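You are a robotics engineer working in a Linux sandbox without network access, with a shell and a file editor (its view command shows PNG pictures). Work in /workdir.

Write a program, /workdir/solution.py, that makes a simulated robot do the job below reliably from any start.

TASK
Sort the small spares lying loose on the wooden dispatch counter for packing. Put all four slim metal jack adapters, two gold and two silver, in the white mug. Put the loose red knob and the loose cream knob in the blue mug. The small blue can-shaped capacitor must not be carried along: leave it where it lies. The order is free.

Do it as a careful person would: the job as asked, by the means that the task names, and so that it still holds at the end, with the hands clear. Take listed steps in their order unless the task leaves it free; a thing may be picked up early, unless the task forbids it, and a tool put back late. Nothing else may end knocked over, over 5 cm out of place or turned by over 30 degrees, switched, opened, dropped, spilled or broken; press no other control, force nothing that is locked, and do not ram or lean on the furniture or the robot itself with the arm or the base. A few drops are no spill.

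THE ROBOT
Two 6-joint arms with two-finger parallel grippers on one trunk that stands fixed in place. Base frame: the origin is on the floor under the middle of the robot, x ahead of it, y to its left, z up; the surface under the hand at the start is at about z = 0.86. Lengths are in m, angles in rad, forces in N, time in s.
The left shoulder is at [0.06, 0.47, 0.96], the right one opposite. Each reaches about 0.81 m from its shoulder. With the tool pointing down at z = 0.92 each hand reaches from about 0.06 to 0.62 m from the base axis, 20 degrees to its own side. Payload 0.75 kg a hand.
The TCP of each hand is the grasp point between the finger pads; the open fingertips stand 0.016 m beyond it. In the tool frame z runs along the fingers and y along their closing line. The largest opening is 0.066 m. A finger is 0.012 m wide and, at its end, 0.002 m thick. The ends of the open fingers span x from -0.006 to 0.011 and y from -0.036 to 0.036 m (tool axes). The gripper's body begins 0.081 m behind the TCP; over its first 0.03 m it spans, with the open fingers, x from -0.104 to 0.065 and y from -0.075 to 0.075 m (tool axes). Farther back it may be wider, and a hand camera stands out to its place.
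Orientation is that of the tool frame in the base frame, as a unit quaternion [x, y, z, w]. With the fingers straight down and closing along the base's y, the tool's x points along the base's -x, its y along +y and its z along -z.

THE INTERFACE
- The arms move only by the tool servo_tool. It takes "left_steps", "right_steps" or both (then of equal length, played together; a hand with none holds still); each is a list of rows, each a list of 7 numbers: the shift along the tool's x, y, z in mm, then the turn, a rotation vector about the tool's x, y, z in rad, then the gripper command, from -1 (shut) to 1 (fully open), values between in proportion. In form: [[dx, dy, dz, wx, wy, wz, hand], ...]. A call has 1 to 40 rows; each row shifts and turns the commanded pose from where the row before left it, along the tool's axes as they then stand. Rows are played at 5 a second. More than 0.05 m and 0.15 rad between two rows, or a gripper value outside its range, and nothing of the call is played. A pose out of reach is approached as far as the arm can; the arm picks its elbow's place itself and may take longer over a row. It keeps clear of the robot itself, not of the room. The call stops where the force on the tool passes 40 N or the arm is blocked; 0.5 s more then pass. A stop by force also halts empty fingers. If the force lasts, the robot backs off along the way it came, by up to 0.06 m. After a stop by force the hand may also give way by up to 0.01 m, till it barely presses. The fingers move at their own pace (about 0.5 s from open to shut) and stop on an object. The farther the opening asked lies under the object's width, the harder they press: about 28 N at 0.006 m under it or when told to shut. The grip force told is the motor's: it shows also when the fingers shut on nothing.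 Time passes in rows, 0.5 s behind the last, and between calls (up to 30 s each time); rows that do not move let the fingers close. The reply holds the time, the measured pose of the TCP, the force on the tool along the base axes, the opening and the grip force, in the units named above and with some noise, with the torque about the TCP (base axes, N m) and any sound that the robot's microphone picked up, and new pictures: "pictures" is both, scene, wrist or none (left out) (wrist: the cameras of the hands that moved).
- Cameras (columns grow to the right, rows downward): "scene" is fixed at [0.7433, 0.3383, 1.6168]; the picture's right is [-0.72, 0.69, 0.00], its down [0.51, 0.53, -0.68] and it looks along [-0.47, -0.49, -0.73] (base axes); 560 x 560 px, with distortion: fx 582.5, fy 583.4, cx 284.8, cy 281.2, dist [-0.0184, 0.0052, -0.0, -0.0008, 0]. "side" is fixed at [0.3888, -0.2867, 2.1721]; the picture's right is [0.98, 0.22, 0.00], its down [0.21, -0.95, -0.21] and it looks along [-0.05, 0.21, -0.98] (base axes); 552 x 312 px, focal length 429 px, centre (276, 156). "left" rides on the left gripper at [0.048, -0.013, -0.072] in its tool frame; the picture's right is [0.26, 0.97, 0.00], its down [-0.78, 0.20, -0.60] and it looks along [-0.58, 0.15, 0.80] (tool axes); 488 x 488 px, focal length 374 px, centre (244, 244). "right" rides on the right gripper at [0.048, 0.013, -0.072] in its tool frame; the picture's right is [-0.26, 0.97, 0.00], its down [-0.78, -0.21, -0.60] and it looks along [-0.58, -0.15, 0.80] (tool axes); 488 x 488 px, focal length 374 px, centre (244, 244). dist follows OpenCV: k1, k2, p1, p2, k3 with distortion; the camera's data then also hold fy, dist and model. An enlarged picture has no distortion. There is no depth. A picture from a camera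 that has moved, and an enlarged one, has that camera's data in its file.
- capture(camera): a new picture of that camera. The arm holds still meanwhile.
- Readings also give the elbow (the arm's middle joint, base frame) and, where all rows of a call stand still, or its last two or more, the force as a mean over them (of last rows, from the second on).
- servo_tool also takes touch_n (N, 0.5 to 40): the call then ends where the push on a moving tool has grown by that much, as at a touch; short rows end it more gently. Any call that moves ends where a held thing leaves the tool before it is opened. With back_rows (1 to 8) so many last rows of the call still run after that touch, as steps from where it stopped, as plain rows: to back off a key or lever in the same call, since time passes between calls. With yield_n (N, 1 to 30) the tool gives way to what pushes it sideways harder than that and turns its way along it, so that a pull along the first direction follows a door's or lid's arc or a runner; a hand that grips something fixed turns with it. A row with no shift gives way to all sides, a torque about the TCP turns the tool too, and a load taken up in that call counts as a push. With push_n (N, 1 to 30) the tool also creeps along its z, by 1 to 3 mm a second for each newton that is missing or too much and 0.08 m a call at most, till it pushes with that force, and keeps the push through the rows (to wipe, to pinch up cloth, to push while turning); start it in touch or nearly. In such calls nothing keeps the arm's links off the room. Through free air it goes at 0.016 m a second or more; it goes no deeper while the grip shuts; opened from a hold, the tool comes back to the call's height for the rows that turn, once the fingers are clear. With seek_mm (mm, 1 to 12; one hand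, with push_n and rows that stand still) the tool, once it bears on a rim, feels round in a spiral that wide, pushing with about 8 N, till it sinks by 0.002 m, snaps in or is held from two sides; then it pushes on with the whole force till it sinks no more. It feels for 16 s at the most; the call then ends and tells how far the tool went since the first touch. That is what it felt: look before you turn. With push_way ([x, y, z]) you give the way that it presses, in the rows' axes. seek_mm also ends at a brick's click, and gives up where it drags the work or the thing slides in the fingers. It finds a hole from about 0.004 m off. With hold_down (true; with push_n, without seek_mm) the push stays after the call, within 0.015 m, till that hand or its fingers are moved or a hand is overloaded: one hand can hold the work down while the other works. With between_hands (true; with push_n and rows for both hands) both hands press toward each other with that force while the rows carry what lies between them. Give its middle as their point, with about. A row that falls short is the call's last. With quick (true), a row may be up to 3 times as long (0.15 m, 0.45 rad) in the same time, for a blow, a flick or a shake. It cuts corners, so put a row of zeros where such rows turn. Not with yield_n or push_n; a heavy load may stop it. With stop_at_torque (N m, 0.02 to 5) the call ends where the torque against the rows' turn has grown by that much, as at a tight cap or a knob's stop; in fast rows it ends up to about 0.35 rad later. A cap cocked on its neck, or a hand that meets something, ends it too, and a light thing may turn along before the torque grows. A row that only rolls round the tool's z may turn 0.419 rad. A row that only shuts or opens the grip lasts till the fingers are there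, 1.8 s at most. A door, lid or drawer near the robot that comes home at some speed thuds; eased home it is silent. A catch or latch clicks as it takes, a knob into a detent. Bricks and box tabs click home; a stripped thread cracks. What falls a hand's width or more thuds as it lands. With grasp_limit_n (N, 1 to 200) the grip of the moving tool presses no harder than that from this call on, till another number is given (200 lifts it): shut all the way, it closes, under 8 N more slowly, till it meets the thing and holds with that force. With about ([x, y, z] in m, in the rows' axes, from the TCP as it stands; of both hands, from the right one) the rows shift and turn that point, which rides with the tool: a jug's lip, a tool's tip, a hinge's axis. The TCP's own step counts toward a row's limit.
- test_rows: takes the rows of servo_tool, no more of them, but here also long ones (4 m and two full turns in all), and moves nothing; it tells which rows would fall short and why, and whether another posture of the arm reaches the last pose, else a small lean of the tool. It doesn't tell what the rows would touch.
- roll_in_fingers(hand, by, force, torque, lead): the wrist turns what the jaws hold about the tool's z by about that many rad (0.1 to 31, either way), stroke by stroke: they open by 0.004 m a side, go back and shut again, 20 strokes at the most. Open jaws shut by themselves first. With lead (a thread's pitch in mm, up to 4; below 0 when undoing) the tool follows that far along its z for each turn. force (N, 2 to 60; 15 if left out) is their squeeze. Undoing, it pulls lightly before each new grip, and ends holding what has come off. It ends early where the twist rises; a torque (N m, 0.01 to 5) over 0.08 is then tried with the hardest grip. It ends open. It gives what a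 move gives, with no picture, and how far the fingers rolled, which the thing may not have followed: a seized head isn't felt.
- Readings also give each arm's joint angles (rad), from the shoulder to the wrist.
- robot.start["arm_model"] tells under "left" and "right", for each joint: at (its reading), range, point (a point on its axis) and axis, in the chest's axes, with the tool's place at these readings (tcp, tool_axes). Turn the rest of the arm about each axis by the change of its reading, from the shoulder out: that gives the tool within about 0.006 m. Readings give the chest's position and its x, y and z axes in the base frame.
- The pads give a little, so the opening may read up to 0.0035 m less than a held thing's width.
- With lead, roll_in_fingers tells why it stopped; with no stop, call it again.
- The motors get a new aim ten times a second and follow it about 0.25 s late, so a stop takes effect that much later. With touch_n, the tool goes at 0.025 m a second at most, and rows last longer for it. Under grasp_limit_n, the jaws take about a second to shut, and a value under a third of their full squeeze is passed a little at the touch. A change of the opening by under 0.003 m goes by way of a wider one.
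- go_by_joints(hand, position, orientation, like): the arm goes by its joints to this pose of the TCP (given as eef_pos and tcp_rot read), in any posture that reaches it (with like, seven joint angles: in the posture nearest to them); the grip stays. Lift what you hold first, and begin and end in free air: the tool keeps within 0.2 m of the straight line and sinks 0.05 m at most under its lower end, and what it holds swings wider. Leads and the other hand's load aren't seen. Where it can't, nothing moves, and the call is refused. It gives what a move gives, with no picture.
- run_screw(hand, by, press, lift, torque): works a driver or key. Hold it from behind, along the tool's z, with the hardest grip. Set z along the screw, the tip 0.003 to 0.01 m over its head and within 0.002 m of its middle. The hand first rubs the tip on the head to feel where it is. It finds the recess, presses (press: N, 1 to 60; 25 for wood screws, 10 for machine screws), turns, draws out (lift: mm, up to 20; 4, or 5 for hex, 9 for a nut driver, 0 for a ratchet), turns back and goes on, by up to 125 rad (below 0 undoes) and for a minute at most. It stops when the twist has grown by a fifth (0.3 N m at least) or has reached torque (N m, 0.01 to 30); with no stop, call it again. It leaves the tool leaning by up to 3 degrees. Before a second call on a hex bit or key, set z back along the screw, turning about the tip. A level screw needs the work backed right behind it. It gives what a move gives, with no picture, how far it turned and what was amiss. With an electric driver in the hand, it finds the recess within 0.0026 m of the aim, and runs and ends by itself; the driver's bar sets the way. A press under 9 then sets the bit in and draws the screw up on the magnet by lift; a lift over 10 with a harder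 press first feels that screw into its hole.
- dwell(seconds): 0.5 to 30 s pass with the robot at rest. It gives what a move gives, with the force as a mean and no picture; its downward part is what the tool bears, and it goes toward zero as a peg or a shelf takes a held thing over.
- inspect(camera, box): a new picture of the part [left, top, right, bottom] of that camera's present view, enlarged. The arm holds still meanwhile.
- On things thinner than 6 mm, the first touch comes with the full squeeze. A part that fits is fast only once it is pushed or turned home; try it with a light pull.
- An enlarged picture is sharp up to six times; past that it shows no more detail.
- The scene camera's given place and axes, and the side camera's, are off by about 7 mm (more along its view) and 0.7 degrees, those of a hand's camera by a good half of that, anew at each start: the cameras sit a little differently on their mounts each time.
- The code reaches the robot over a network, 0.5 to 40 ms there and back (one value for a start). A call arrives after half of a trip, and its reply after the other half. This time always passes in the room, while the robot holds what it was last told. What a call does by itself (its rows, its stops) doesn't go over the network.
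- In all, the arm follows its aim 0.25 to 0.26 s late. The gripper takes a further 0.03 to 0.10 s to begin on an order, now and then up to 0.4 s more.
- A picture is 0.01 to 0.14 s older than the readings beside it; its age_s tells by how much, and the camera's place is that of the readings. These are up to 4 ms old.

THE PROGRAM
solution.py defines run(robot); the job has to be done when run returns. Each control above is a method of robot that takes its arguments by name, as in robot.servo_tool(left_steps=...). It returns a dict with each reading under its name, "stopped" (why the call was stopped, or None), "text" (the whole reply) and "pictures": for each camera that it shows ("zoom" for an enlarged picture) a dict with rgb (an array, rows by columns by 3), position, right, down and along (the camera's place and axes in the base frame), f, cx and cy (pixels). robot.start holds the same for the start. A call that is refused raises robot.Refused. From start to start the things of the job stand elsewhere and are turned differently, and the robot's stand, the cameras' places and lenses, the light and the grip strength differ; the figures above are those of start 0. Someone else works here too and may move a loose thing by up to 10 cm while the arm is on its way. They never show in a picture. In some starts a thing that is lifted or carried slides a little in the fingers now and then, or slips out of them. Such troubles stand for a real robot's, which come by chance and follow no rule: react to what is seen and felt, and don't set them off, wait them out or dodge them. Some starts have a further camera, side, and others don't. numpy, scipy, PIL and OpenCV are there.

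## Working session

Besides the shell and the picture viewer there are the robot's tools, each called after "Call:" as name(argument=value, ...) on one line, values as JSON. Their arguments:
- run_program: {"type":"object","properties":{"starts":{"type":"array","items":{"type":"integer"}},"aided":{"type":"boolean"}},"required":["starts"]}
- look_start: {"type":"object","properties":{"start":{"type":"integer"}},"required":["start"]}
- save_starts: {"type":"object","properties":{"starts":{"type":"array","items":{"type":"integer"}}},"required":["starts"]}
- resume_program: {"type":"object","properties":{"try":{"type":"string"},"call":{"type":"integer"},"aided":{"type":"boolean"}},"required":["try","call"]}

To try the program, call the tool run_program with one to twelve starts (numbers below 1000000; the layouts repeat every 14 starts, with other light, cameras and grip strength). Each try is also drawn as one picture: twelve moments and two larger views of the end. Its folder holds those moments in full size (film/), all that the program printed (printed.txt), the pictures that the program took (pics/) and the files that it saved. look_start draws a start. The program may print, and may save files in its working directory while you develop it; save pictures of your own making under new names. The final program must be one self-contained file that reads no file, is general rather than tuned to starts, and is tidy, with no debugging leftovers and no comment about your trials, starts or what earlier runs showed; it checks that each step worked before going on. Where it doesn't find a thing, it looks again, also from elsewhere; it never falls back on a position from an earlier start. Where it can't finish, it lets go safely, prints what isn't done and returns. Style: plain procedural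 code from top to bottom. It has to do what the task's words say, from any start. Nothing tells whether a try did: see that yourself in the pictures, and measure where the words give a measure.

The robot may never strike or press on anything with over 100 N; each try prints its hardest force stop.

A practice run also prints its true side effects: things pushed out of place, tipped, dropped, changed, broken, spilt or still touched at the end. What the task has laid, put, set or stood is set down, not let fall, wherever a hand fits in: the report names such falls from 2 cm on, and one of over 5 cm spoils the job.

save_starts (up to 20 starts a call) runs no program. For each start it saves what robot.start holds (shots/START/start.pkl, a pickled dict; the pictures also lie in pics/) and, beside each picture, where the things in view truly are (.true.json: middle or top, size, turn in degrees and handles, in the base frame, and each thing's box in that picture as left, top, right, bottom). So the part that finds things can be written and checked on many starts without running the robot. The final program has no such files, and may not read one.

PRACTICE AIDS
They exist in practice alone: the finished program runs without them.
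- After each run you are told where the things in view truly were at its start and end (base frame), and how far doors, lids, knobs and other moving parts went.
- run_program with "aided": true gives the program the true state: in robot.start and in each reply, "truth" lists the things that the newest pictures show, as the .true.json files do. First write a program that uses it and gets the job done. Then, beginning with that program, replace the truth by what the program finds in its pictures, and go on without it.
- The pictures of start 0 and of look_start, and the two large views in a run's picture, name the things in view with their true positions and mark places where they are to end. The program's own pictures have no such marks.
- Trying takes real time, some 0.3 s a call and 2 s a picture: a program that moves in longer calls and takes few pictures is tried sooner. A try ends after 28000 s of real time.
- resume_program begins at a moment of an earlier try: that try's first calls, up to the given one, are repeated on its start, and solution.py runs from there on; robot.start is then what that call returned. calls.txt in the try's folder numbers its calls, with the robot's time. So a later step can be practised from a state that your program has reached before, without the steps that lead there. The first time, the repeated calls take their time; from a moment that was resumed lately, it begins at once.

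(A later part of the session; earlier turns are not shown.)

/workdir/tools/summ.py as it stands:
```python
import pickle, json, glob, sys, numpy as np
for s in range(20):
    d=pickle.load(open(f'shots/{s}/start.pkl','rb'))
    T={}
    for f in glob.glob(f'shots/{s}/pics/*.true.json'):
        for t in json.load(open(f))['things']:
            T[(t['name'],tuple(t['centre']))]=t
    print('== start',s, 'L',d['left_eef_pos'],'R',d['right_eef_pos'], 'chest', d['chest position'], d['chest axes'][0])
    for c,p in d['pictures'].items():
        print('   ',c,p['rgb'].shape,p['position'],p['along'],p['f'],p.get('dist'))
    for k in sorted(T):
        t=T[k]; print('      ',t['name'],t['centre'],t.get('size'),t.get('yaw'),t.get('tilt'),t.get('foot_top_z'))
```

```bash
cd /workdir && cat > tools/mont.py <<'E'
import pickle, sys, numpy as np, cv2
def mont(ims, cols, size=None, out=None):
    if size is None: size=(max(i.shape[1] for i in ims),max(i.shape[0] for i in ims))
    rows=(len(ims)+cols-1)//cols
    M=np.zeros((rows*size[1],cols*size[0],3),np.uint8)
    for k,im in enumerate(ims):
        s=min(size[0]/im.shape[1],size[1]/im.shape[0])
        if s!=1: im=cv2.resize(im,(int(im.shape[1]*s),int(im.shape[0]*s)),interpolation=cv2.INTER_AREA if s<1 else cv2.INTER_CUBIC)
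        r,c=divmod(k,cols)
        M[r*size[1]:r*size[1]+im.shape[0],c*size[0]:c*size[0]+im.shape[1]]=im
    if out: cv2.imwrite(out,M[...,::-1])
    return M
if __name__=='__main__':
    cam=sys.argv[1]; ims=[]
    for s in range(int(sys.argv[2]),int(sys.argv[3])):
        d=pickle.load(open(f'shots/{s}/start.pkl','rb'))
        if cam in d['pictures']:
            im=d['pictures'][cam]['rgb'].copy()
            cv2.putText(im,str(s),(5,25),0,0.8,(255,255,0),2); ims.append(im)
    mont(ims,4,(480,440),f'view/m_{cam}.png')
E
python3 tools/mont.py scene 0 16; python3 tools/mont.py right 0 12
```

```text
(no output)
```

View /workdir/view/m_scene.png

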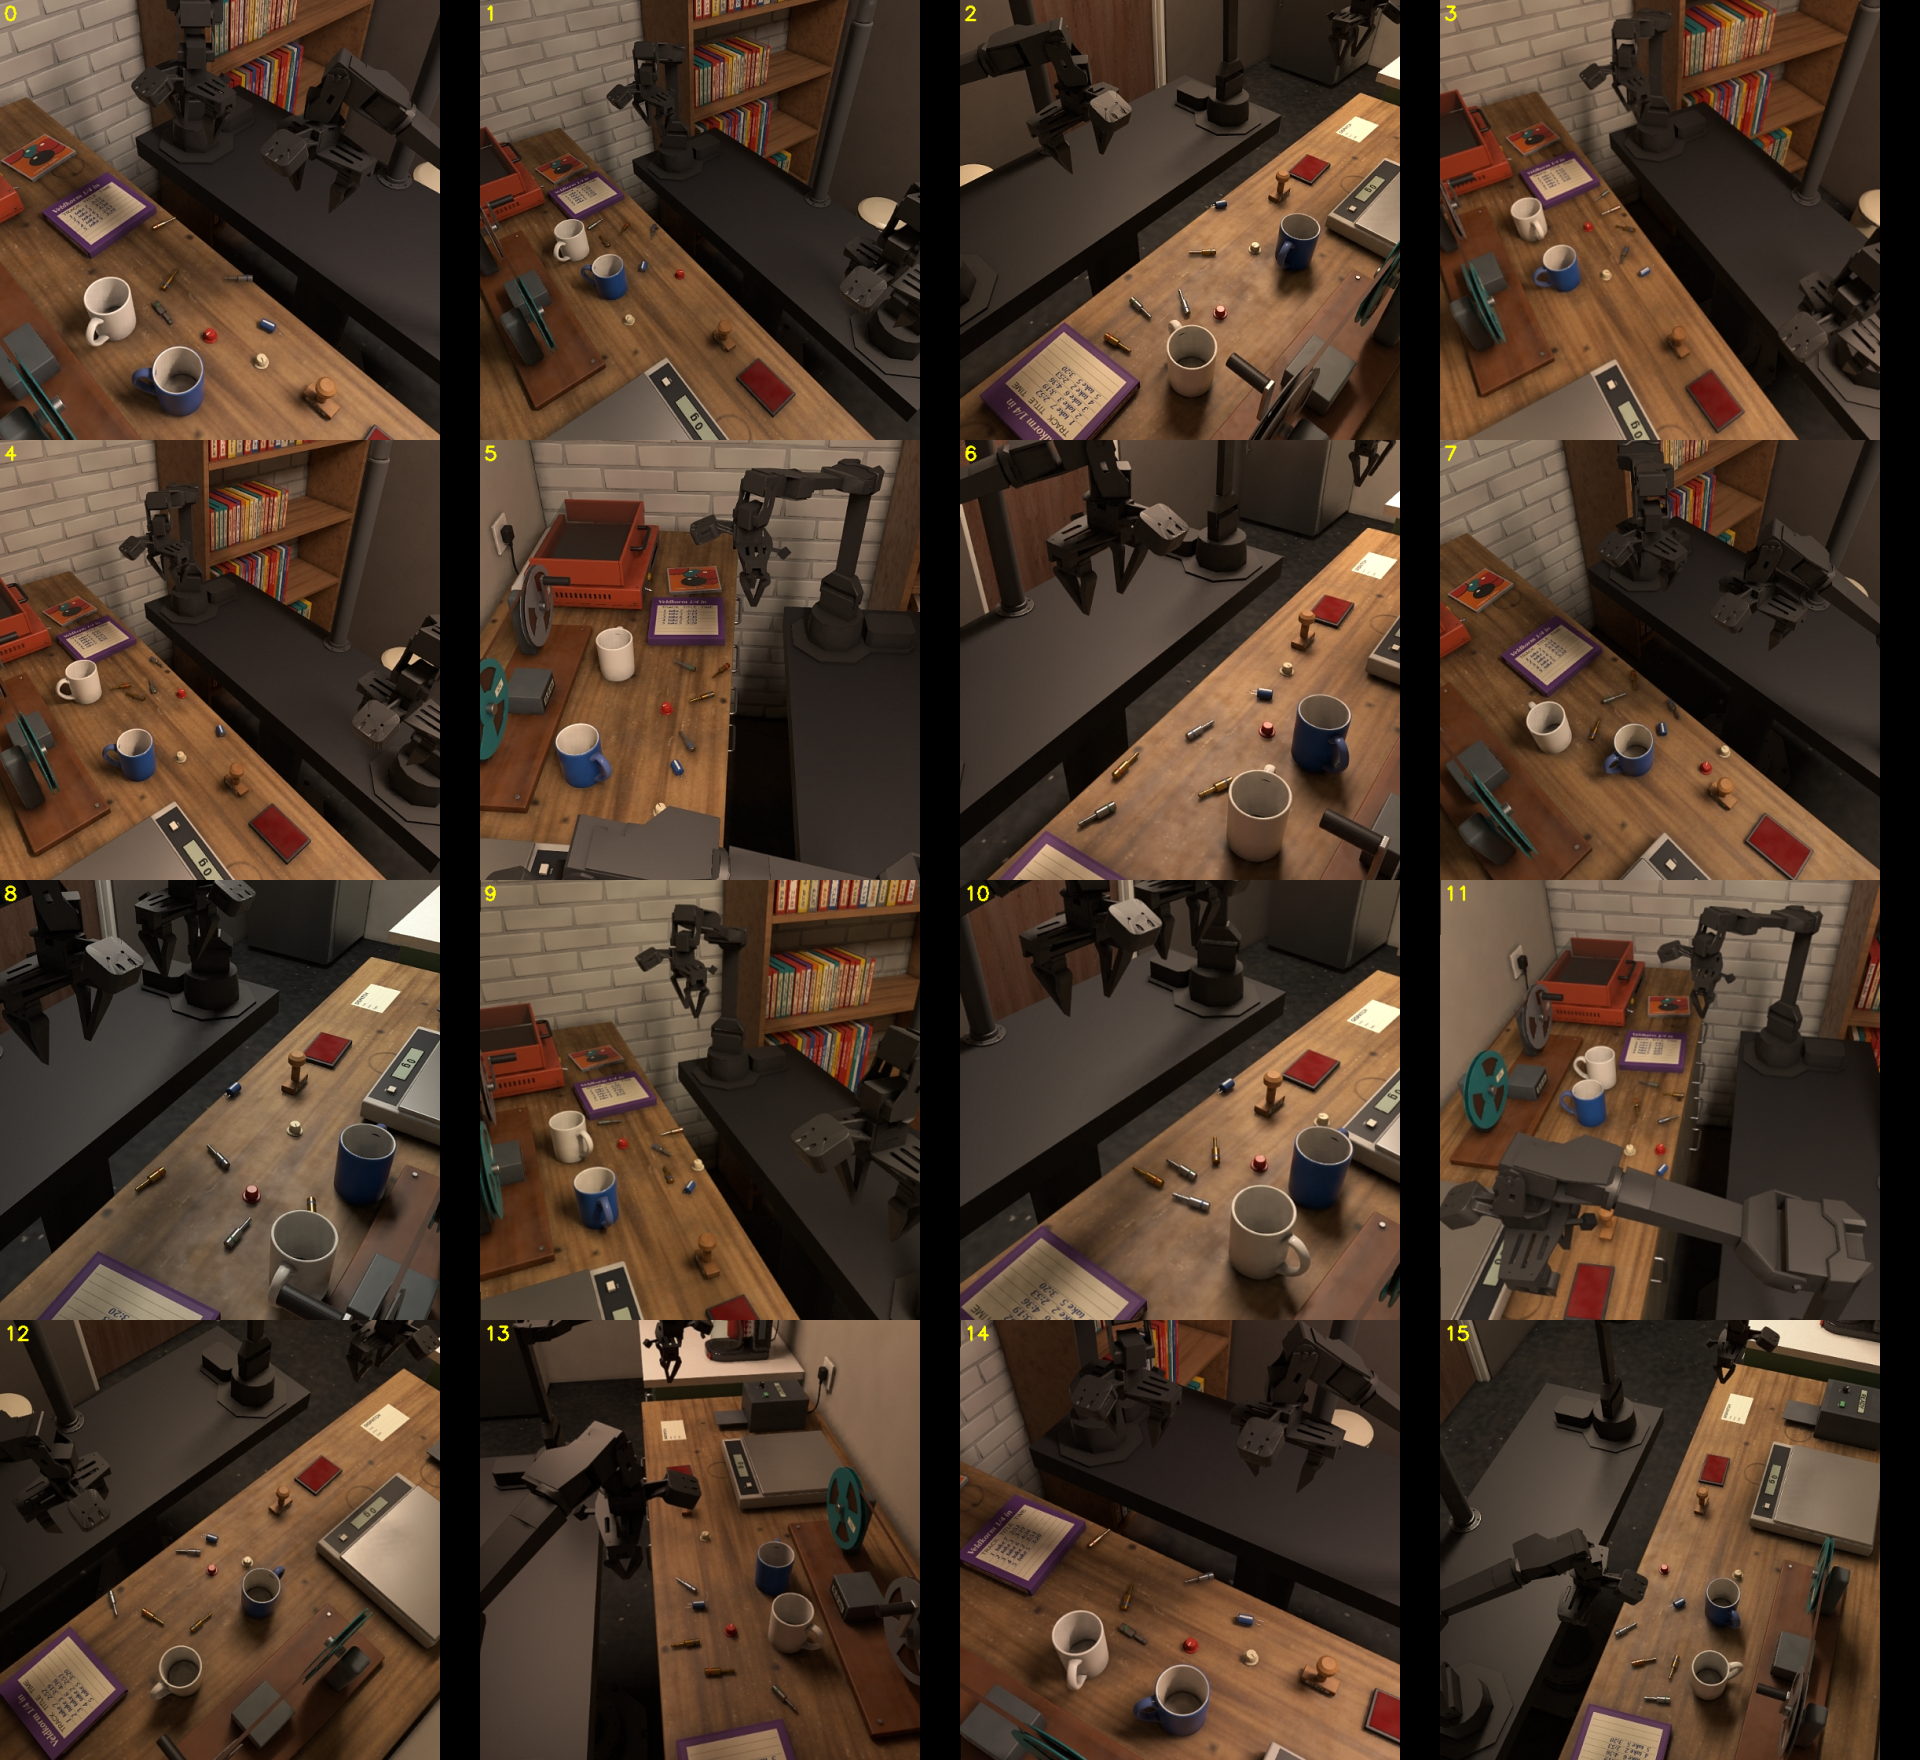

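```bash
cd /workdir && python3 tools/summ.py | grep -A22 -E "== start (11|12|13|14|15) " | cut -c1-120 | grep -v -E "dispatch|ink pad|printer|parcel|right \(|left \(" | head -90; python3 - <<'E'
import sys; sys.path.insert(0,'tools')
from mont import *
ims=[]
for s in range(20):
    d=pickle.load(open(f'shots/{s}/start.pkl','rb'))
    print(s,list(d['pictures']))
    if 'side' in d['pictures'] and s<12: ims.append(d['pictures']['side']['rgb'])
mont(ims,3,None,'view/m_side.png')
E
```

```text
== start 11 L [0.3975, 0.47, 1.1367] R [0.275, -0.2229, 1.1429] chest [0.0, 0.0, 0.9601] [1.0, 0.0, 0.0]
    scene (560, 560, 3) [0.2086 0.7597 1.6908] [ 0.112  -0.7482 -0.6539] 608.9 [-0.0184  0.0052 -0.     -0.0008  0.    ]
    side (312, 552, 3) [ 2.9490e-01 -1.4000e-03  1.9865e+00] [ 0.0345 -0.1262 -0.9914] 428.6 None
       capacitor [0.332, 0.071, 0.869] [0.018, 0.045, 0.017] -24.0 0 [0.86, 0.877]
       jack adapter [0.341, -0.11, 0.866] [0.013, 0.058, 0.012] -55.0 0 [0.86, 0.872]
       jack adapter [0.343, -0.207, 0.866] [0.013, 0.058, 0.012] 90.0 0 [0.86, 0.872]
       jack adapter [0.419, -0.242, 0.866] [0.013, 0.058, 0.012] 81.0 0 [0.86, 0.872]
       jack adapter [0.431, -0.143, 0.866] [0.013, 0.058, 0.012] -160.0 0 [0.86, 0.872]
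       mug [0.556, -0.087, 0.907] [0.116, 0.078, 0.095] 7.0 0 [0.86, 0.955]
       mug [0.566, -0.233, 0.907] [0.116, 0.078, 0.095] 7.0 0 [0.86, 0.955]
       rubber stamp [0.41, 0.23, 0.896] [0.06, 0.03, 0.072] 90.0 0 [0.86, 0.932]
       scale tare button [0.584, 0.25, 0.909] None None None None
       spare knob [0.344, -0.002, 0.869] [0.028, 0.027, 0.018] 149.0 0 [0.86, 0.878]
       spare knob [0.415, 0.012, 0.869] [0.028, 0.027, 0.018] -156.0 0 [0.86, 0.878]
       tape box [0.43, -0.394, 0.87] [0.179, 0.186, 0.021] 94.0 0 [0.86, 0.881]
== start 12 L [0.3972, 0.4697, 1.1375] R [0.2952, -0.1962, 1.1416] chest [0.0, 0.0, 0.9601] [1.0, 0.0, 0.0]
    scene (560, 560, 3) [ 0.7708 -0.2787  1.7979] [-0.3595  0.3197 -0.8767] 568.7 [-0.0184  0.0052 -0.     -0.0008  0.  
    side (312, 552, 3) [0.2888 0.1934 1.9601] [ 0.0904 -0.3235 -0.9419] 428.6 None
       capacitor [0.36, 0.037, 0.869] [0.018, 0.045, 0.017] 118.0 0 [0.86, 0.877]
       jack adapter [0.345, -0.227, 0.866] [0.013, 0.058, 0.012] 68.0 0 [0.86, 0.872]
       jack adapter [0.356, -0.022, 0.866] [0.013, 0.058, 0.012] -46.0 0 [0.86, 0.872]
       jack adapter [0.428, -0.181, 0.866] [0.013, 0.058, 0.012] 106.0 0 [0.86, 0.872]
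       jack adapter [0.506, -0.11, 0.866] [0.013, 0.058, 0.012] -180.0 0 [0.86, 0.872]
       mug [0.553, 0.032, 0.907] [0.116, 0.078, 0.095] 94.0 0 [0.86, 0.955]
       mug [0.57, -0.23, 0.907] [0.116, 0.078, 0.095] -90.0 0 [0.86, 0.955]
       rubber stamp [0.41, 0.23, 0.896] [0.06, 0.03, 0.072] 90.0 0 [0.86, 0.932]
       scale tare button [0.584, 0.25, 0.909] None None None None
       spare knob [0.428, -0.012, 0.869] [0.028, 0.027, 0.018] 24.0 0 [0.86, 0.878]
       spare knob [0.468, 0.062, 0.869] [0.028, 0.027, 0.018] -138.0 0 [0.86, 0.878]
       tape box [0.43, -0.409, 0.87] [0.179, 0.186, 0.021] 94.0 0 [0.86, 0.881]
== start 13 L [0.3972, 0.4696, 1.1379] R [0.286, -0.2097, 1.1423] chest [0.0, -0.0001, 0.9599] [1.0, 0.0, 0.0]
    scene (560, 560, 3) [ 0.3406 -0.6894  1.631 ] [ 0.0922  0.7138 -0.6942] 569.2 [-0.0184  0.0052 -0.     -0.0008  0.  
    side (312, 552, 3) [0.446  0.1734 1.9981] [-0.0583 -0.2487 -0.9668] 428.6 None
       capacitor [0.396, -0.1, 0.869] [0.018, 0.045, 0.017] 87.0 0 [0.86, 0.877]
       jack adapter [0.366, -0.191, 0.866] [0.013, 0.058, 0.012] -87.0 0 [0.86, 0.872]
       jack adapter [0.383, -0.038, 0.866] [0.013, 0.058, 0.012] -137.0 0 [0.86, 0.872]
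       jack adapter [0.425, -0.26, 0.866] [0.013, 0.058, 0.012] 86.0 0 [0.86, 0.872]
       jack adapter [0.533, -0.33, 0.866] [0.013, 0.058, 0.012] 31.0 0 [0.86, 0.872]
       mug [0.582, -0.038, 0.907] [0.116, 0.078, 0.095] 71.0 0 [0.86, 0.955]
       mug [0.583, -0.215, 0.907] [0.116, 0.078, 0.095] -51.0 0 [0.86, 0.955]
       rubber stamp [0.41, 0.23, 0.896] [0.06, 0.03, 0.072] 90.0 0 [0.86, 0.932]
       scale tare button [0.584, 0.25, 0.909] None None None None
       spare knob [0.447, 0.112, 0.869] [0.028, 0.027, 0.018] 144.0 0 [0.86, 0.878]
       spare knob [0.462, -0.172, 0.869] [0.028, 0.027, 0.018] -14.0 0 [0.86, 0.878]
       tape box [0.43, -0.468, 0.87] [0.179, 0.186, 0.021] 94.0 0 [0.86, 0.881]
== start 14 L [0.284, 0.0632, 1.1402] R [0.3071, -0.1774, 1.1416] chest [0.0, 0.0001, 0.9598] [1.0, 0.0, 0.0]
    scene (560, 560, 3) [0.8191 0.2013 1.6449] [-0.5507 -0.3107 -0.7747] 638.8 [-0.0184  0.0052 -0.     -0.0008  0.    ]
    side (312, 552, 3) [ 0.3927 -0.1762  1.8361] [-0.0583  0.0711 -0.9958] 427.1 None
       capacitor [0.365, 0.083, 0.869] [0.018, 0.045, 0.017] 17.0 0 [0.86, 0.877]
       jack adapter [0.33, -0.041, 0.866] [0.013, 0.058, 0.012] 46.0 0 [0.86, 0.872]
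       jack adapter [0.343, -0.263, 0.866] [0.013, 0.058, 0.012] -100.0 0 [0.86, 0.872]
       jack adapter [0.43, -0.134, 0.866] [0.013, 0.058, 0.012] -72.0 0 [0.86, 0.872]
       jack adapter [0.49, -0.082, 0.866] [0.013, 0.058, 0.012] 175.0 0 [0.86, 0.872]
       mug [0.58, 0.047, 0.907] [0.116, 0.078, 0.095] -45.0 0 [0.86, 0.955]
       mug [0.584, -0.12, 0.907] [0.116, 0.078, 0.095] 27.0 0 [0.86, 0.955]
       rubber stamp [0.41, 0.23, 0.896] [0.06, 0.03, 0.072] 90.0 0 [0.86, 0.932]
       scale tare button [0.584, 0.25, 0.909] None None None None
       spare knob [0.428, 0.113, 0.869] [0.028, 0.027, 0.018] -27.0 0 [0.86, 0.878]
       spare knob [0.459, 0.014, 0.869] [0.028, 0.027, 0.018] -90.0 0 [0.86, 0.878]
       tape box [0.43, -0.388, 0.87] [0.179, 0.186, 0.021] 94.0 0 [0.86, 0.881]
== start 15 L [0.397, 0.4697, 1.1387] R [0.3163, -0.2746, 1.1423] chest [0.0001, 0.0, 0.9601] [1.0, 0.0, 0.0]
    scene (560, 560, 3) [ 0.6174 -0.6971  2.0514] [-0.1839  0.5446 -0.8183] 699.4 [-0.0184  0.0052 -0.     -0.0008  0.  
    side (312, 552, 3) [0.5283 0.0648 1.9758] [-0.1504 -0.166  -0.9746] 428.6 None
       capacitor [0.436, -0.086, 0.869] [0.018, 0.045, 0.017] 137.0 0 [0.86, 0.877]
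       jack adapter [0.343, -0.184, 0.866] [0.013, 0.058, 0.012] 140.0 0 [0.86, 0.872]
       jack adapter [0.41, -0.247, 0.866] [0.013, 0.058, 0.012] 121.0 0 [0.86, 0.872]
       jack adapter [0.467, -0.321, 0.866] [0.013, 0.058, 0.012] -76.0 0 [0.86, 0.872]
       jack adapter [0.479, -0.24, 0.866] [0.013, 0.058, 0.012] -1.0 0 [0.86, 0.872]
       mug [0.556, -0.08, 0.907] [0.116, 0.078, 0.095] -45.0 0 [0.86, 0.955]
       mug [0.579, -0.242, 0.907] [0.116, 0.078, 0.095] 31.0 0 [0.86, 0.955]
       rubber stamp [0.41, 0.23, 0.896] [0.06, 0.03, 0.072] 90.0 0 [0.86, 0.932]
       scale tare button [0.584, 0.25, 0.909] None None None None
       spare knob [0.377, 0.003, 0.869] [0.028, 0.027, 0.018] 51.0 0 [0.86, 0.878]
       spare knob [0.559, 0.045, 0.869] [0.028, 0.027, 0.018] -57.0 0 [0.86, 0.878]
       tape box [0.43, -0.464, 0.87] [0.179, 0.186, 0.021] 94.0 0 [0.86, 0.881]
== start 16 L [0.397, 0.4701, 1.138] R [0.2895, -0.2043, 1.1419] chest [-0.0001, 0.0002, 0.96] [1.0, 0.0, 0.0]
    scene (560, 560, 3) [ 0.7408 -0.5905  1.5991] [-0.4272  0.5712 -0.7008] 557.3 [-0.0184  0.0052 -0.     -0.0008  0.  
0 ['scene', 'right', 'left', 'side']
1 ['scene', 'right', 'left', 'side']
2 ['scene', 'right', 'left', 'side']
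3 ['scene', 'right', 'left', 'side']
4 ['scene', 'right', 'left', 'side']
5 ['scene', 'right', 'left', 'side']
6 ['scene', 'right', 'left', 'side']
7 ['scene', 'right', 'left', 'side']
8 ['scene', 'right', 'left', 'side']
9 ['scene', 'right', 'left', 'side']
10 ['scene', 'right', 'left', 'side']
11 ['scene', 'right', 'left', 'side']
12 ['scene', 'right', 'left', 'side']
13 ['scene', 'right', 'left', 'side']
14 ['scene', 'right', 'left', 'side']
15 ['scene', 'right', 'left', 'side']
16 ['scene', 'right', 'left', 'side']
17 ['scene', 'right', 'left', 'side']
18 ['scene', 'right', 'left', 'side']
19 ['scene', 'right', 'left', 'side']
```

View /workdir/view/m_side.png

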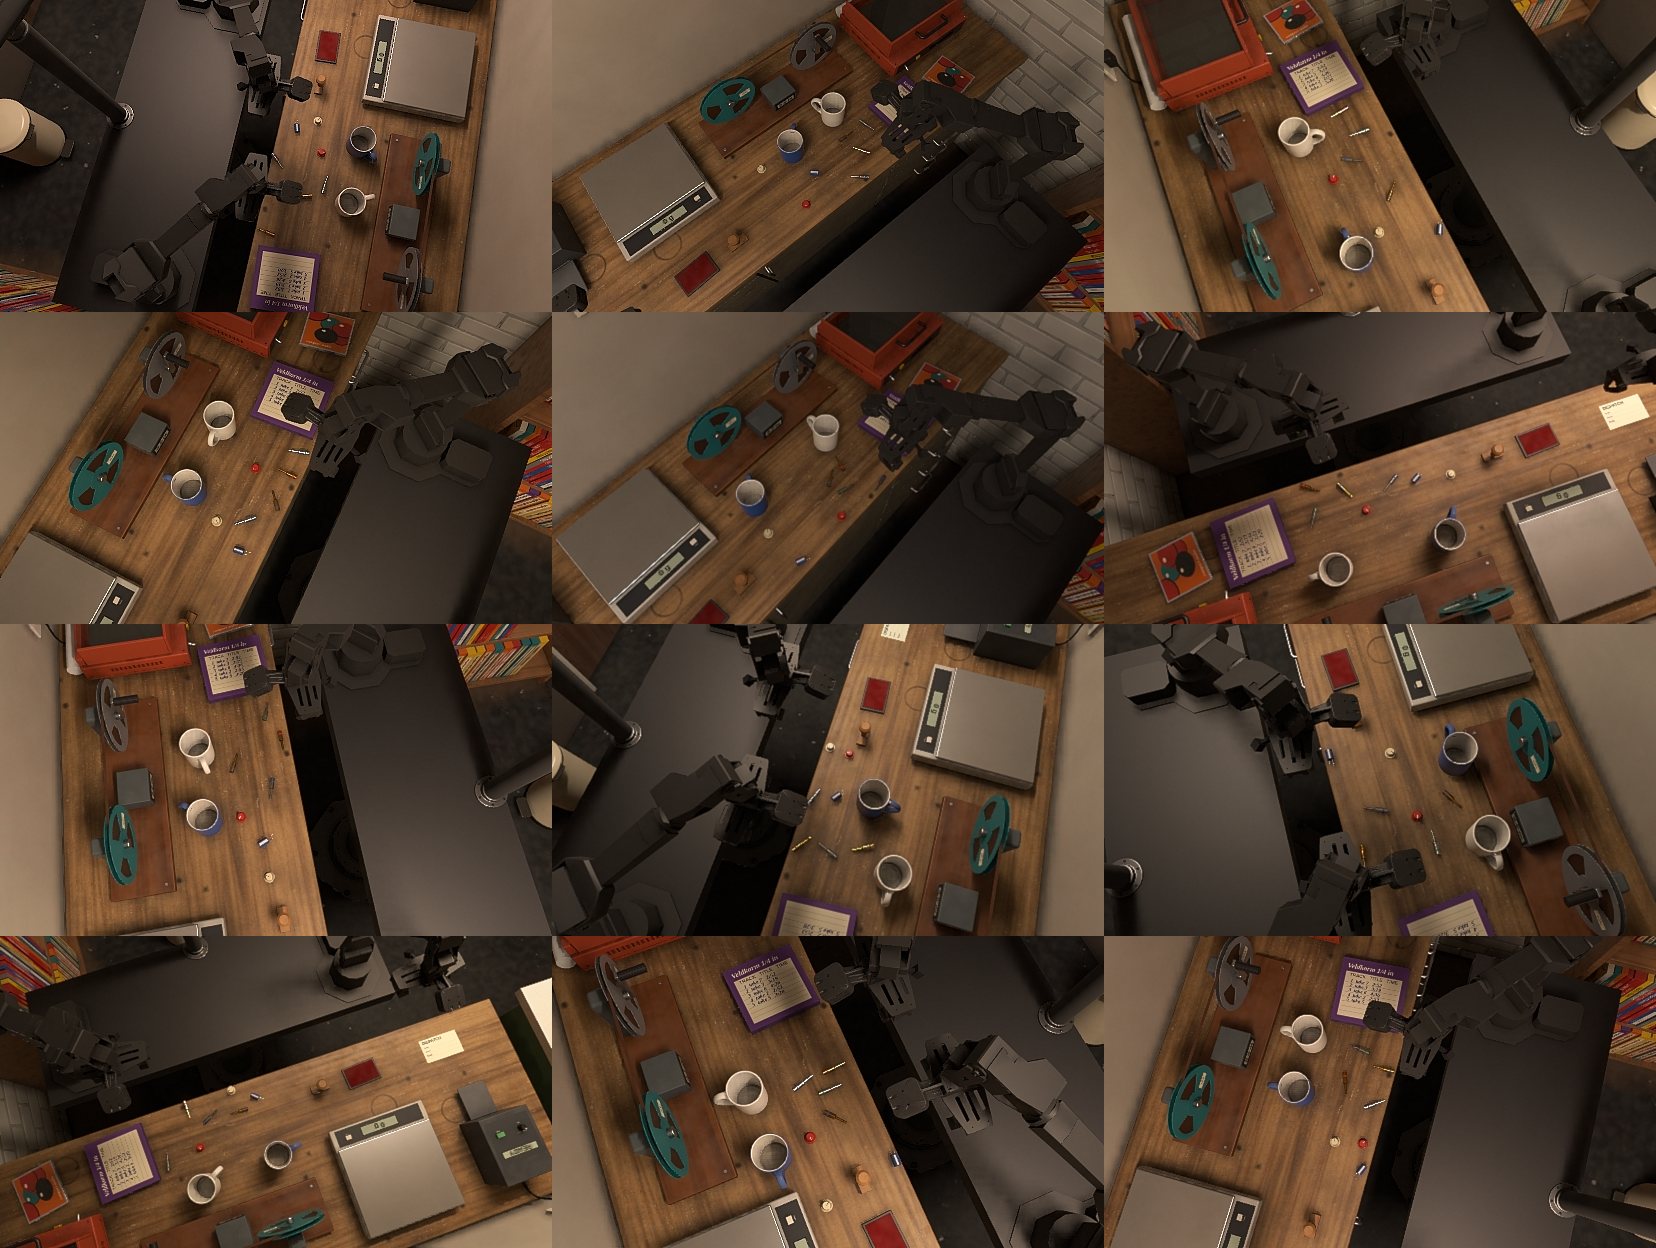

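View /workdir/view/m_right.png

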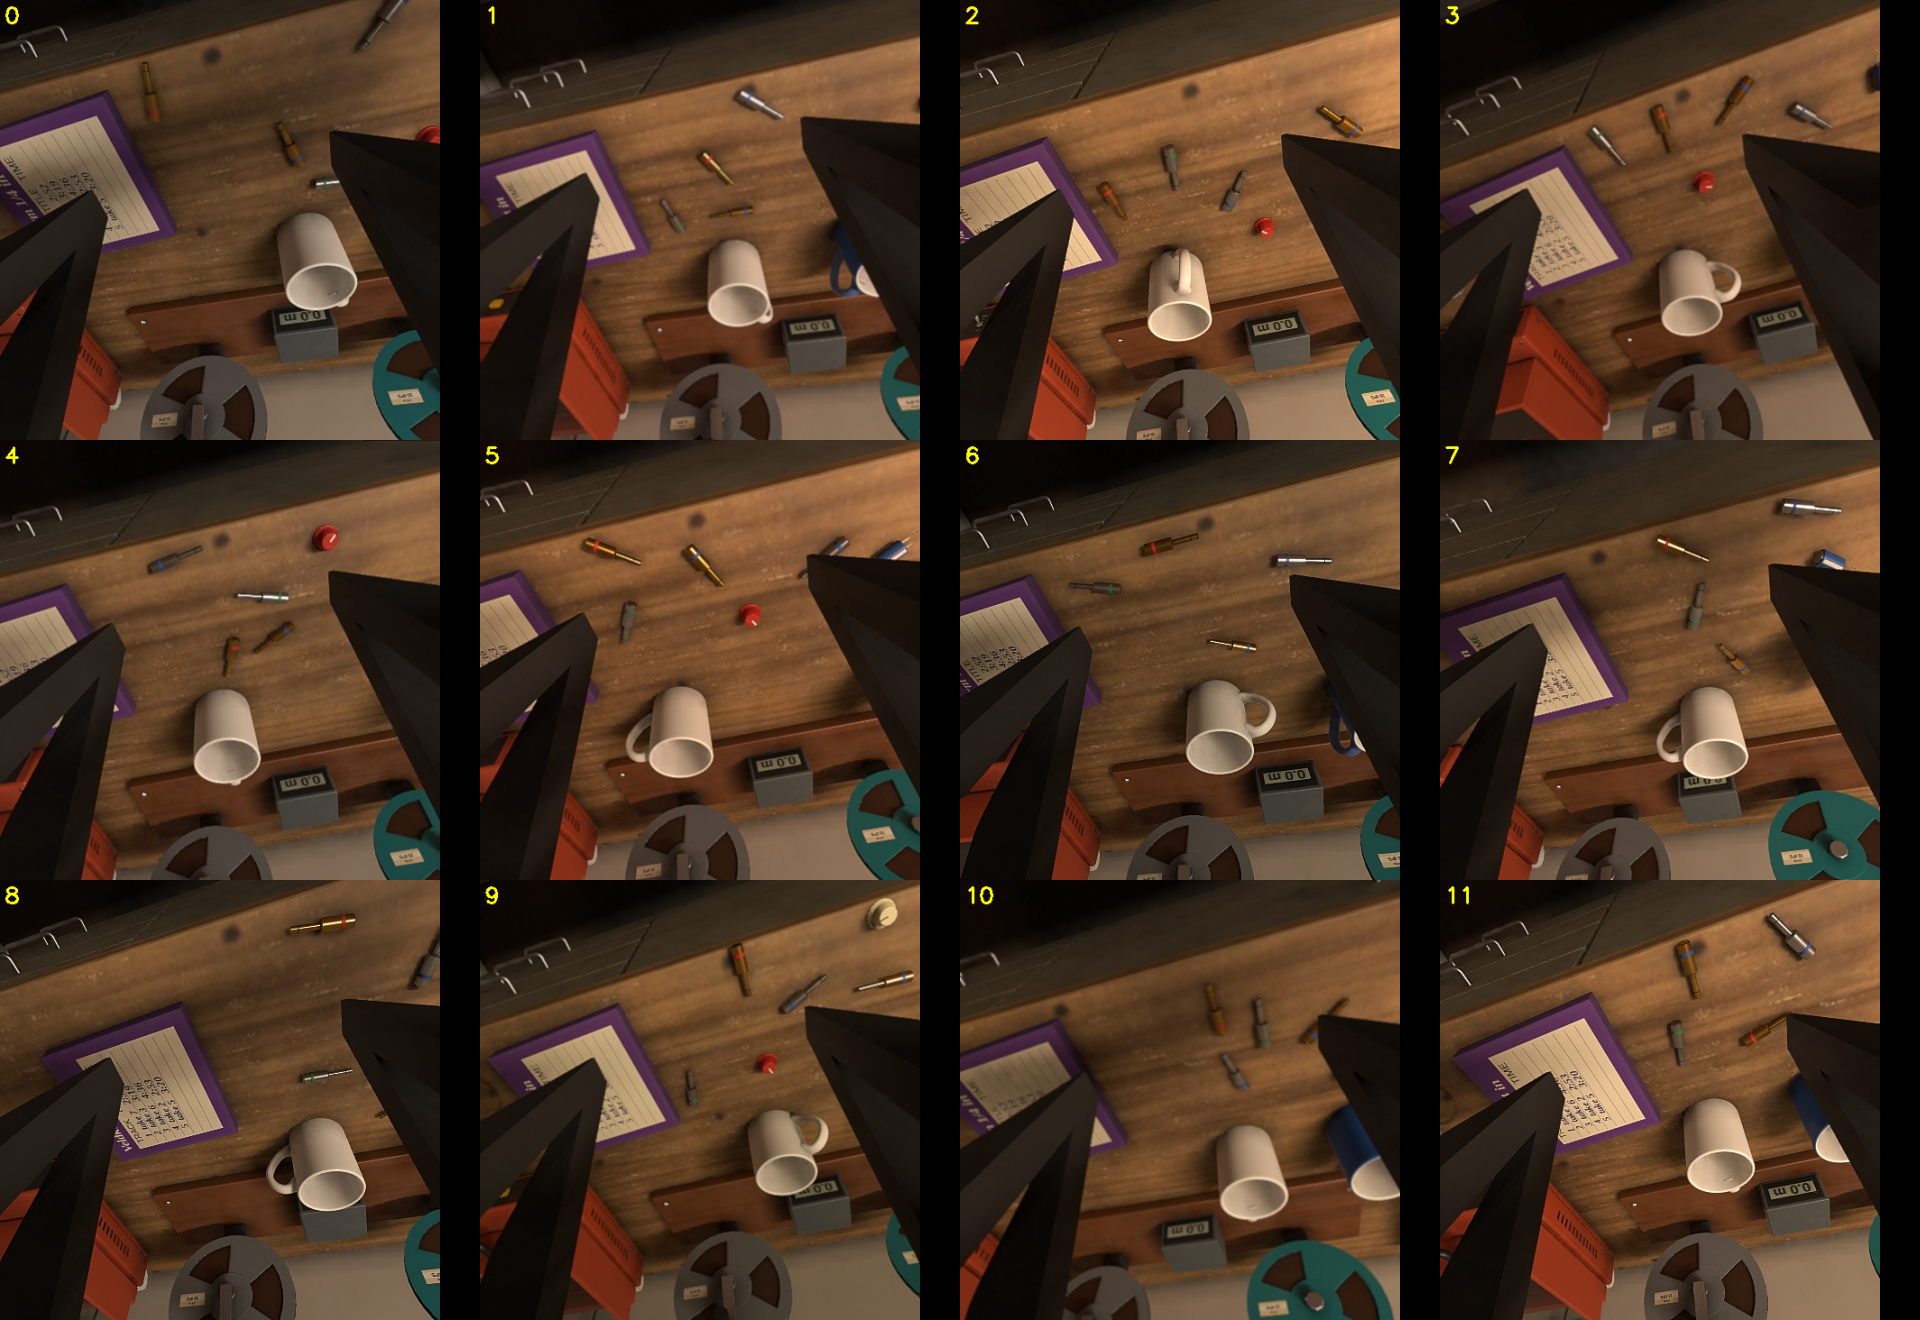

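```bash
cd /workdir && cat > solution.py <<'E'
import pickle, time
import numpy as np
from scipy.spatial.transform import Rotation as Rot
LOG=[]
DOWN=np.diag([-1.,1,-1])
def pose(r,h): return np.array(r[h+'_eef_pos']), Rot.from_quat(r[h+'_tcp_rot']).as_matrix()
def rows_to(p0,R0,p1,R1,g,step=0.03,turn=0.12):
    w=Rot.from_matrix(R0.T@R1).as_rotvec()
    n=int(max(1,np.ceil(np.linalg.norm(p1-p0)/step),np.ceil(np.linalg.norm(w)/turn)))
    rows=[];R=R0
    for i in range(n):
        rows.append([*(R.T@(p1-p0)/n*1000),*(w/n),g]); R=R@Rot.from_rotvec(w/n).as_matrix()
    return [[float(x) for x in r] for r in rows]
def run(robot):
    S={'r':robot.start}
    def rec(tag,r):
        LOG.append((tag,r))
    def go(h,p,R,g,pics=None,tag='',**k):
        p=np.array(p,float); p0,R0=pose(S['r'],h)
        kw={h+'_steps':rows_to(p0,R0,p,R,g)}
        if pics: kw['pictures']=pics
        t=time.time()
        r=robot.servo_tool(**kw,**k); S['r']=r
        p1,R1=pose(r,h)
        print(tag,h,'t',r['time_s'],'err mm',np.round((p1-p)*1000,1),'rot',np.round(np.degrees(Rot.from_matrix(R1@R.T).as_rotvec()),2),'F',r[h+'_force'],'gap',r[h+'_finger_gap'],r[h+'_grasp_force'],r['stopped'],r[h+'_joint angles'],round(time.time()-t,1))
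        rec(tag,r); return r
    def yaw(a): return Rot.from_euler('z',a,degrees=True).as_matrix()@DOWN
    def zoom(cam,P,half,tag):
        c=robot.start['pictures'][cam]; d=np.array(P)-c['position']
        u=c['cx']+c['f']*(d@c['right'])/(d@c['along']); v=c['cy']+c['f']*(d@c['down'])/(d@c['along'])
        try:
            r=robot.inspect(camera=cam,box=[int(u-half),int(v-half),int(u+half),int(v+half)]); rec(tag,r)
            print(tag,{k:(x.shape if k=='rgb' else x) for k,x in r['pictures']['zoom'].items()}, list(r))
        except robot.Refused as e: print('refused',e)
    for i in range(3):
        r=robot.servo_tool(right_steps=[[0,0,0,0,0,0,1]]); S['r']=r
        print(r['time_s'],r['right_eef_pos'],r['right_force'],r['left_eef_pos'])
    print(r['text'])
    for i in range(3):
        r=robot.servo_tool(right_steps=[[-20,0,10,0,0,0,1]]*2); S['r']=r
        print(r['time_s'],r['right_eef_pos'],r['right_tcp_rot'],r['right_force'])
    for i in range(3):
        r=robot.servo_tool(right_steps=[[0,0,0,0,0,0,1]]); S['r']=r
        print(r['time_s'],r['right_eef_pos'],r['right_force'])
    for i in range(6):
        r=robot.servo_tool(right_steps=[[1,0,0,0,0,0,1]]); S['r']=r
        print(r['time_s'],r['right_eef_pos'],r['right_force'])
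    for i in range(6):
        r=robot.servo_tool(right_steps=[[0,0,-1,0,0,0,1]]); S['r']=r
        print(r['time_s'],r['right_eef_pos'],r['right_force'])
    print(r['text'])
    go('left',[0.3,0.47,1.15],DOWN,1,tag='park')
    P=[0.42,-0.05,1.0]
    for a,g in ((-44,1),(-134,-0.6),(-44,-0.6),(46,-0.6),(46,1),(46,-1)):
        go('right',P,yaw(a),g,'wrist',tag=f'g{a}_{g}')
        zoom('scene',np.array(P)+[0,0,0.06],95,f'z{a}_{g}')
    zoom('scene',[0.57,-0.125,0.91],55,'mug')
    zoom('scene',[0.44,0.06,0.87],50,'knobs')
    zoom('side',[0.46,0.0,0.87],60,'side')
    r=robot.inspect(camera='right',box=[144,100,344,300]); rec('wz',r)
    r=robot.capture(camera='right'); rec('cap',r); print(r['text'],list(r))
    print(robot.test_rows(right_steps=[[-500,0,0,0,0,0,1]]))
    pickle.dump(LOG,open('log.pkl','wb'))
E
```

```text
(no output)
```

Call:
run_program(starts=[0], aided=true)

```text
start 0: the program ran to its end; ended at 34 s after 40 calls; force stops 0; side effects: none; picture: runs/002_start0/film.png
truly, at the start (base frame, m): jack adapter middle [0.43, -0.134, 0.866], turned -72.0 degrees; mug middle [0.584, -0.12, 0.907], turned 27.0 degrees; jack adapter middle [0.49, -0.082, 0.866], turned 175.0 degrees; jack adapter middle [0.343, -0.263, 0.866], turned -100.0 degrees; jack adapter middle [0.33, -0.041, 0.866], turned 46.0 degrees; spare knob middle [0.459, 0.014, 0.869], turned -90.0 degrees; mug middle [0.58, 0.048, 0.907], turned -45.0 degrees; spare knob middle [0.428, 0.113, 0.869], turned -27.0 degrees; capacitor middle [0.365, 0.083, 0.869], turned 17.0 degrees; rubber stamp middle [0.41, 0.23, 0.896], turned 90.0 degrees; tape box middle [0.43, -0.387, 0.87], turned 94.0 degrees; scale tare button middle [0.584, 0.25, 0.909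], slid to -0.0 (shut 0.0, open 0.004); ink pad middle [0.41, 0.37, 0.866], turned 93.0 degrees
truly, at the end (base frame, m): jack adapter middle [0.43, -0.134, 0.866], turned -72.0 degrees; mug middle [0.584, -0.12, 0.907], turned 27.0 degrees; jack adapter middle [0.49, -0.082, 0.866], turned 175.0 degrees; jack adapter middle [0.343, -0.263, 0.866], turned -100.0 degrees; jack adapter middle [0.33, -0.041, 0.866], turned 46.0 degrees; spare knob middle [0.459, 0.014, 0.869], turned -90.0 degrees; mug middle [0.58, 0.048, 0.907], turned -45.0 degrees; spare knob middle [0.428, 0.113, 0.869], turned -27.0 degrees; capacitor middle [0.365, 0.083, 0.869], turned 17.0 degrees; rubber stamp middle [0.41, 0.23, 0.896], turned 90.0 degrees; ink pad middle [0.41, 0.37, 0.866], turned 93.0 degrees; rewinder feed reel middle [0.74, 0.01, 1.01], turned to 0.0 degrees (shut 0.0, open 360.0); scale tare button middle [0.584, 0.25, 0.909], slid to -0.0 (shut 0.0, open 0.004); tape box middle [0.43, -0.387, 0.87], turned 94.0 degrees; rewinder crank middle [0.736, -0.31, 1.015], turned to 0.0 degrees (shut 0.0, open 360.0)
truly, parts that move: scale tare button slides from 0 (shut) to 4 (open) mm: -0 at the start, -0 to -0 on the way, -0 at the end; rewinder crank turns from 0 (shut) to 360 (open) degrees: 0 at the start, 0 to 0 on the way, 0 at the end; rewinder feed reel turns from 0 (shut) to 360 (open) degrees: 0 at the start, 0 to 0 on the way, 0 at the end; wrapper power switch turns from 0 (shut) to 38 (open) degrees: -0 at the start, -0 to -0 on the way, -0 at the end
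e)', 'right hand would fall short': 'row 1 (row 1: the arm is stretched; short by 0.497 m and 0.0 rad; no clear posture reaches the last pose from here)', 'truth': [{'name': 'jack adapter', 'centre': [0.43, -0.134, 0.866], 'size': [0.013, 0.058, 0.012], 'yaw': -72.0, 'tilt': 0, 'foot_top_z': [0.86, 0.872]}, {'name': 'mug', 'centre': [0.584, -0.12, 0.907], 'size': [0.116, 0.078, 0.095], 'yaw': 27.0, 'tilt': 0, 'foot_top_z': [0.86, 0.955], 'handles': [[0.632, -0.096, 0.915]]}, {'name': 'jack adapter', 'centre': [0.49, -0.082, 0.866], 'size': [0.013, 0.058, 0.012], 'yaw': 175.0, 'tilt': 0, 'foot_top_z': [0.86, 0.872]}, {'name': 'jack adapter', 'centre': [0.343, -0.263, 0.866], 'size': [0.013, 0.058, 0.012], 'yaw': -100.0, 'tilt': 0, 'foot_top_z': [0.86, 0.872]}, {'name': 'jack adapter', 'centre': [0.33, -0.041, 0.866], 'size': [0.013, 0.058, 0.012], 'yaw': 46.0, 'tilt': 0, 'foot_top_z': [0.86, 0.872]}, {'name': 'spare knob', 'centre': [0.459, 0.014, 0.869], 'size': [0.028, 0.027, 0.018], 'yaw': -90.0, 'tilt': 0, 'foot_top_z': [0.86, 0.878]}, {'name': 'mug', 'centre': [0.58, 0.048, 0.907], 'size': [0.116, 0.078, 0.095], 'yaw': -45.0, 'tilt': 0, 'foot_top_z': [0.86, 0.955], 'handles': [[0.617, 0.01, 0.915]]}, {'name': 'spare knob', 'centre': [0.428, 0.113, 0.869], 'size': [0.028, 0.027, 0.018], 'yaw': -27.0, 'tilt': 0, 'foot_top_z': [0.86, 0.878]}, {'name': 'capacitor', 'centre': [0.365, 0.083, 0.869], 'size': [0.018, 0.045, 0.017], 'yaw': 17.0, 'tilt': 0, 'foot_top_z': [0.86, 0.877]}, {'name': 'rubber stamp', 'centre': [0.41, 0.23, 0.896], 'size': [0.06, 0.03, 0.072], 'yaw': 90.0, 'tilt': 0, 'foot_top_z': [0.86, 0.932]}, {'name': 'ink pad', 'centre': [0.41, 0.37, 0.866], 'size': [0.11, 0.072, 0.012], 'yaw': 93.0, 'tilt': 0, 'foot_top_z': [0.86, 0.872]}, {'name': 'rewinder feed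 reel', 'centre': [0.74, 0.01, 1.01], 'moves': 'turns', 'axis': [1.0, 0.0, 0.0], 'pivot': [0.73, 0.01, 1.01], 'now': 0.0, 'shut_open': [0.0, 360.0]}, {'name': 'scale tare button', 'centre': [0.584, 0.25, 0.909], 'handles': [[0.584, 0.25, 0.912]], 'moves': 'slides', 'axis': [0.0, 0.0, -1.0], 'now': -0.0, 'shut_open': [0.0, 0.004]}, {'name': 'tape box', 'centre': [0.43, -0.387, 0.87], 'size': [0.179, 0.186, 0.021], 'yaw': 94.0, 'tilt': 0, 'foot_top_z': [0.86, 0.881]}, {'name': 'rewinder crank', 'centre': [0.736, -0.31, 1.015], 'handles': [[0.682, -0.31, 1.075]], 'moves': 'turns', 'axis': [1.0, 0.0, 0.0], 'pivot': [0.73, -0.31, 1.01], 'now': 0.0, 'shut_open': [0.0, 360.0]}], 'pictures': {}}
```

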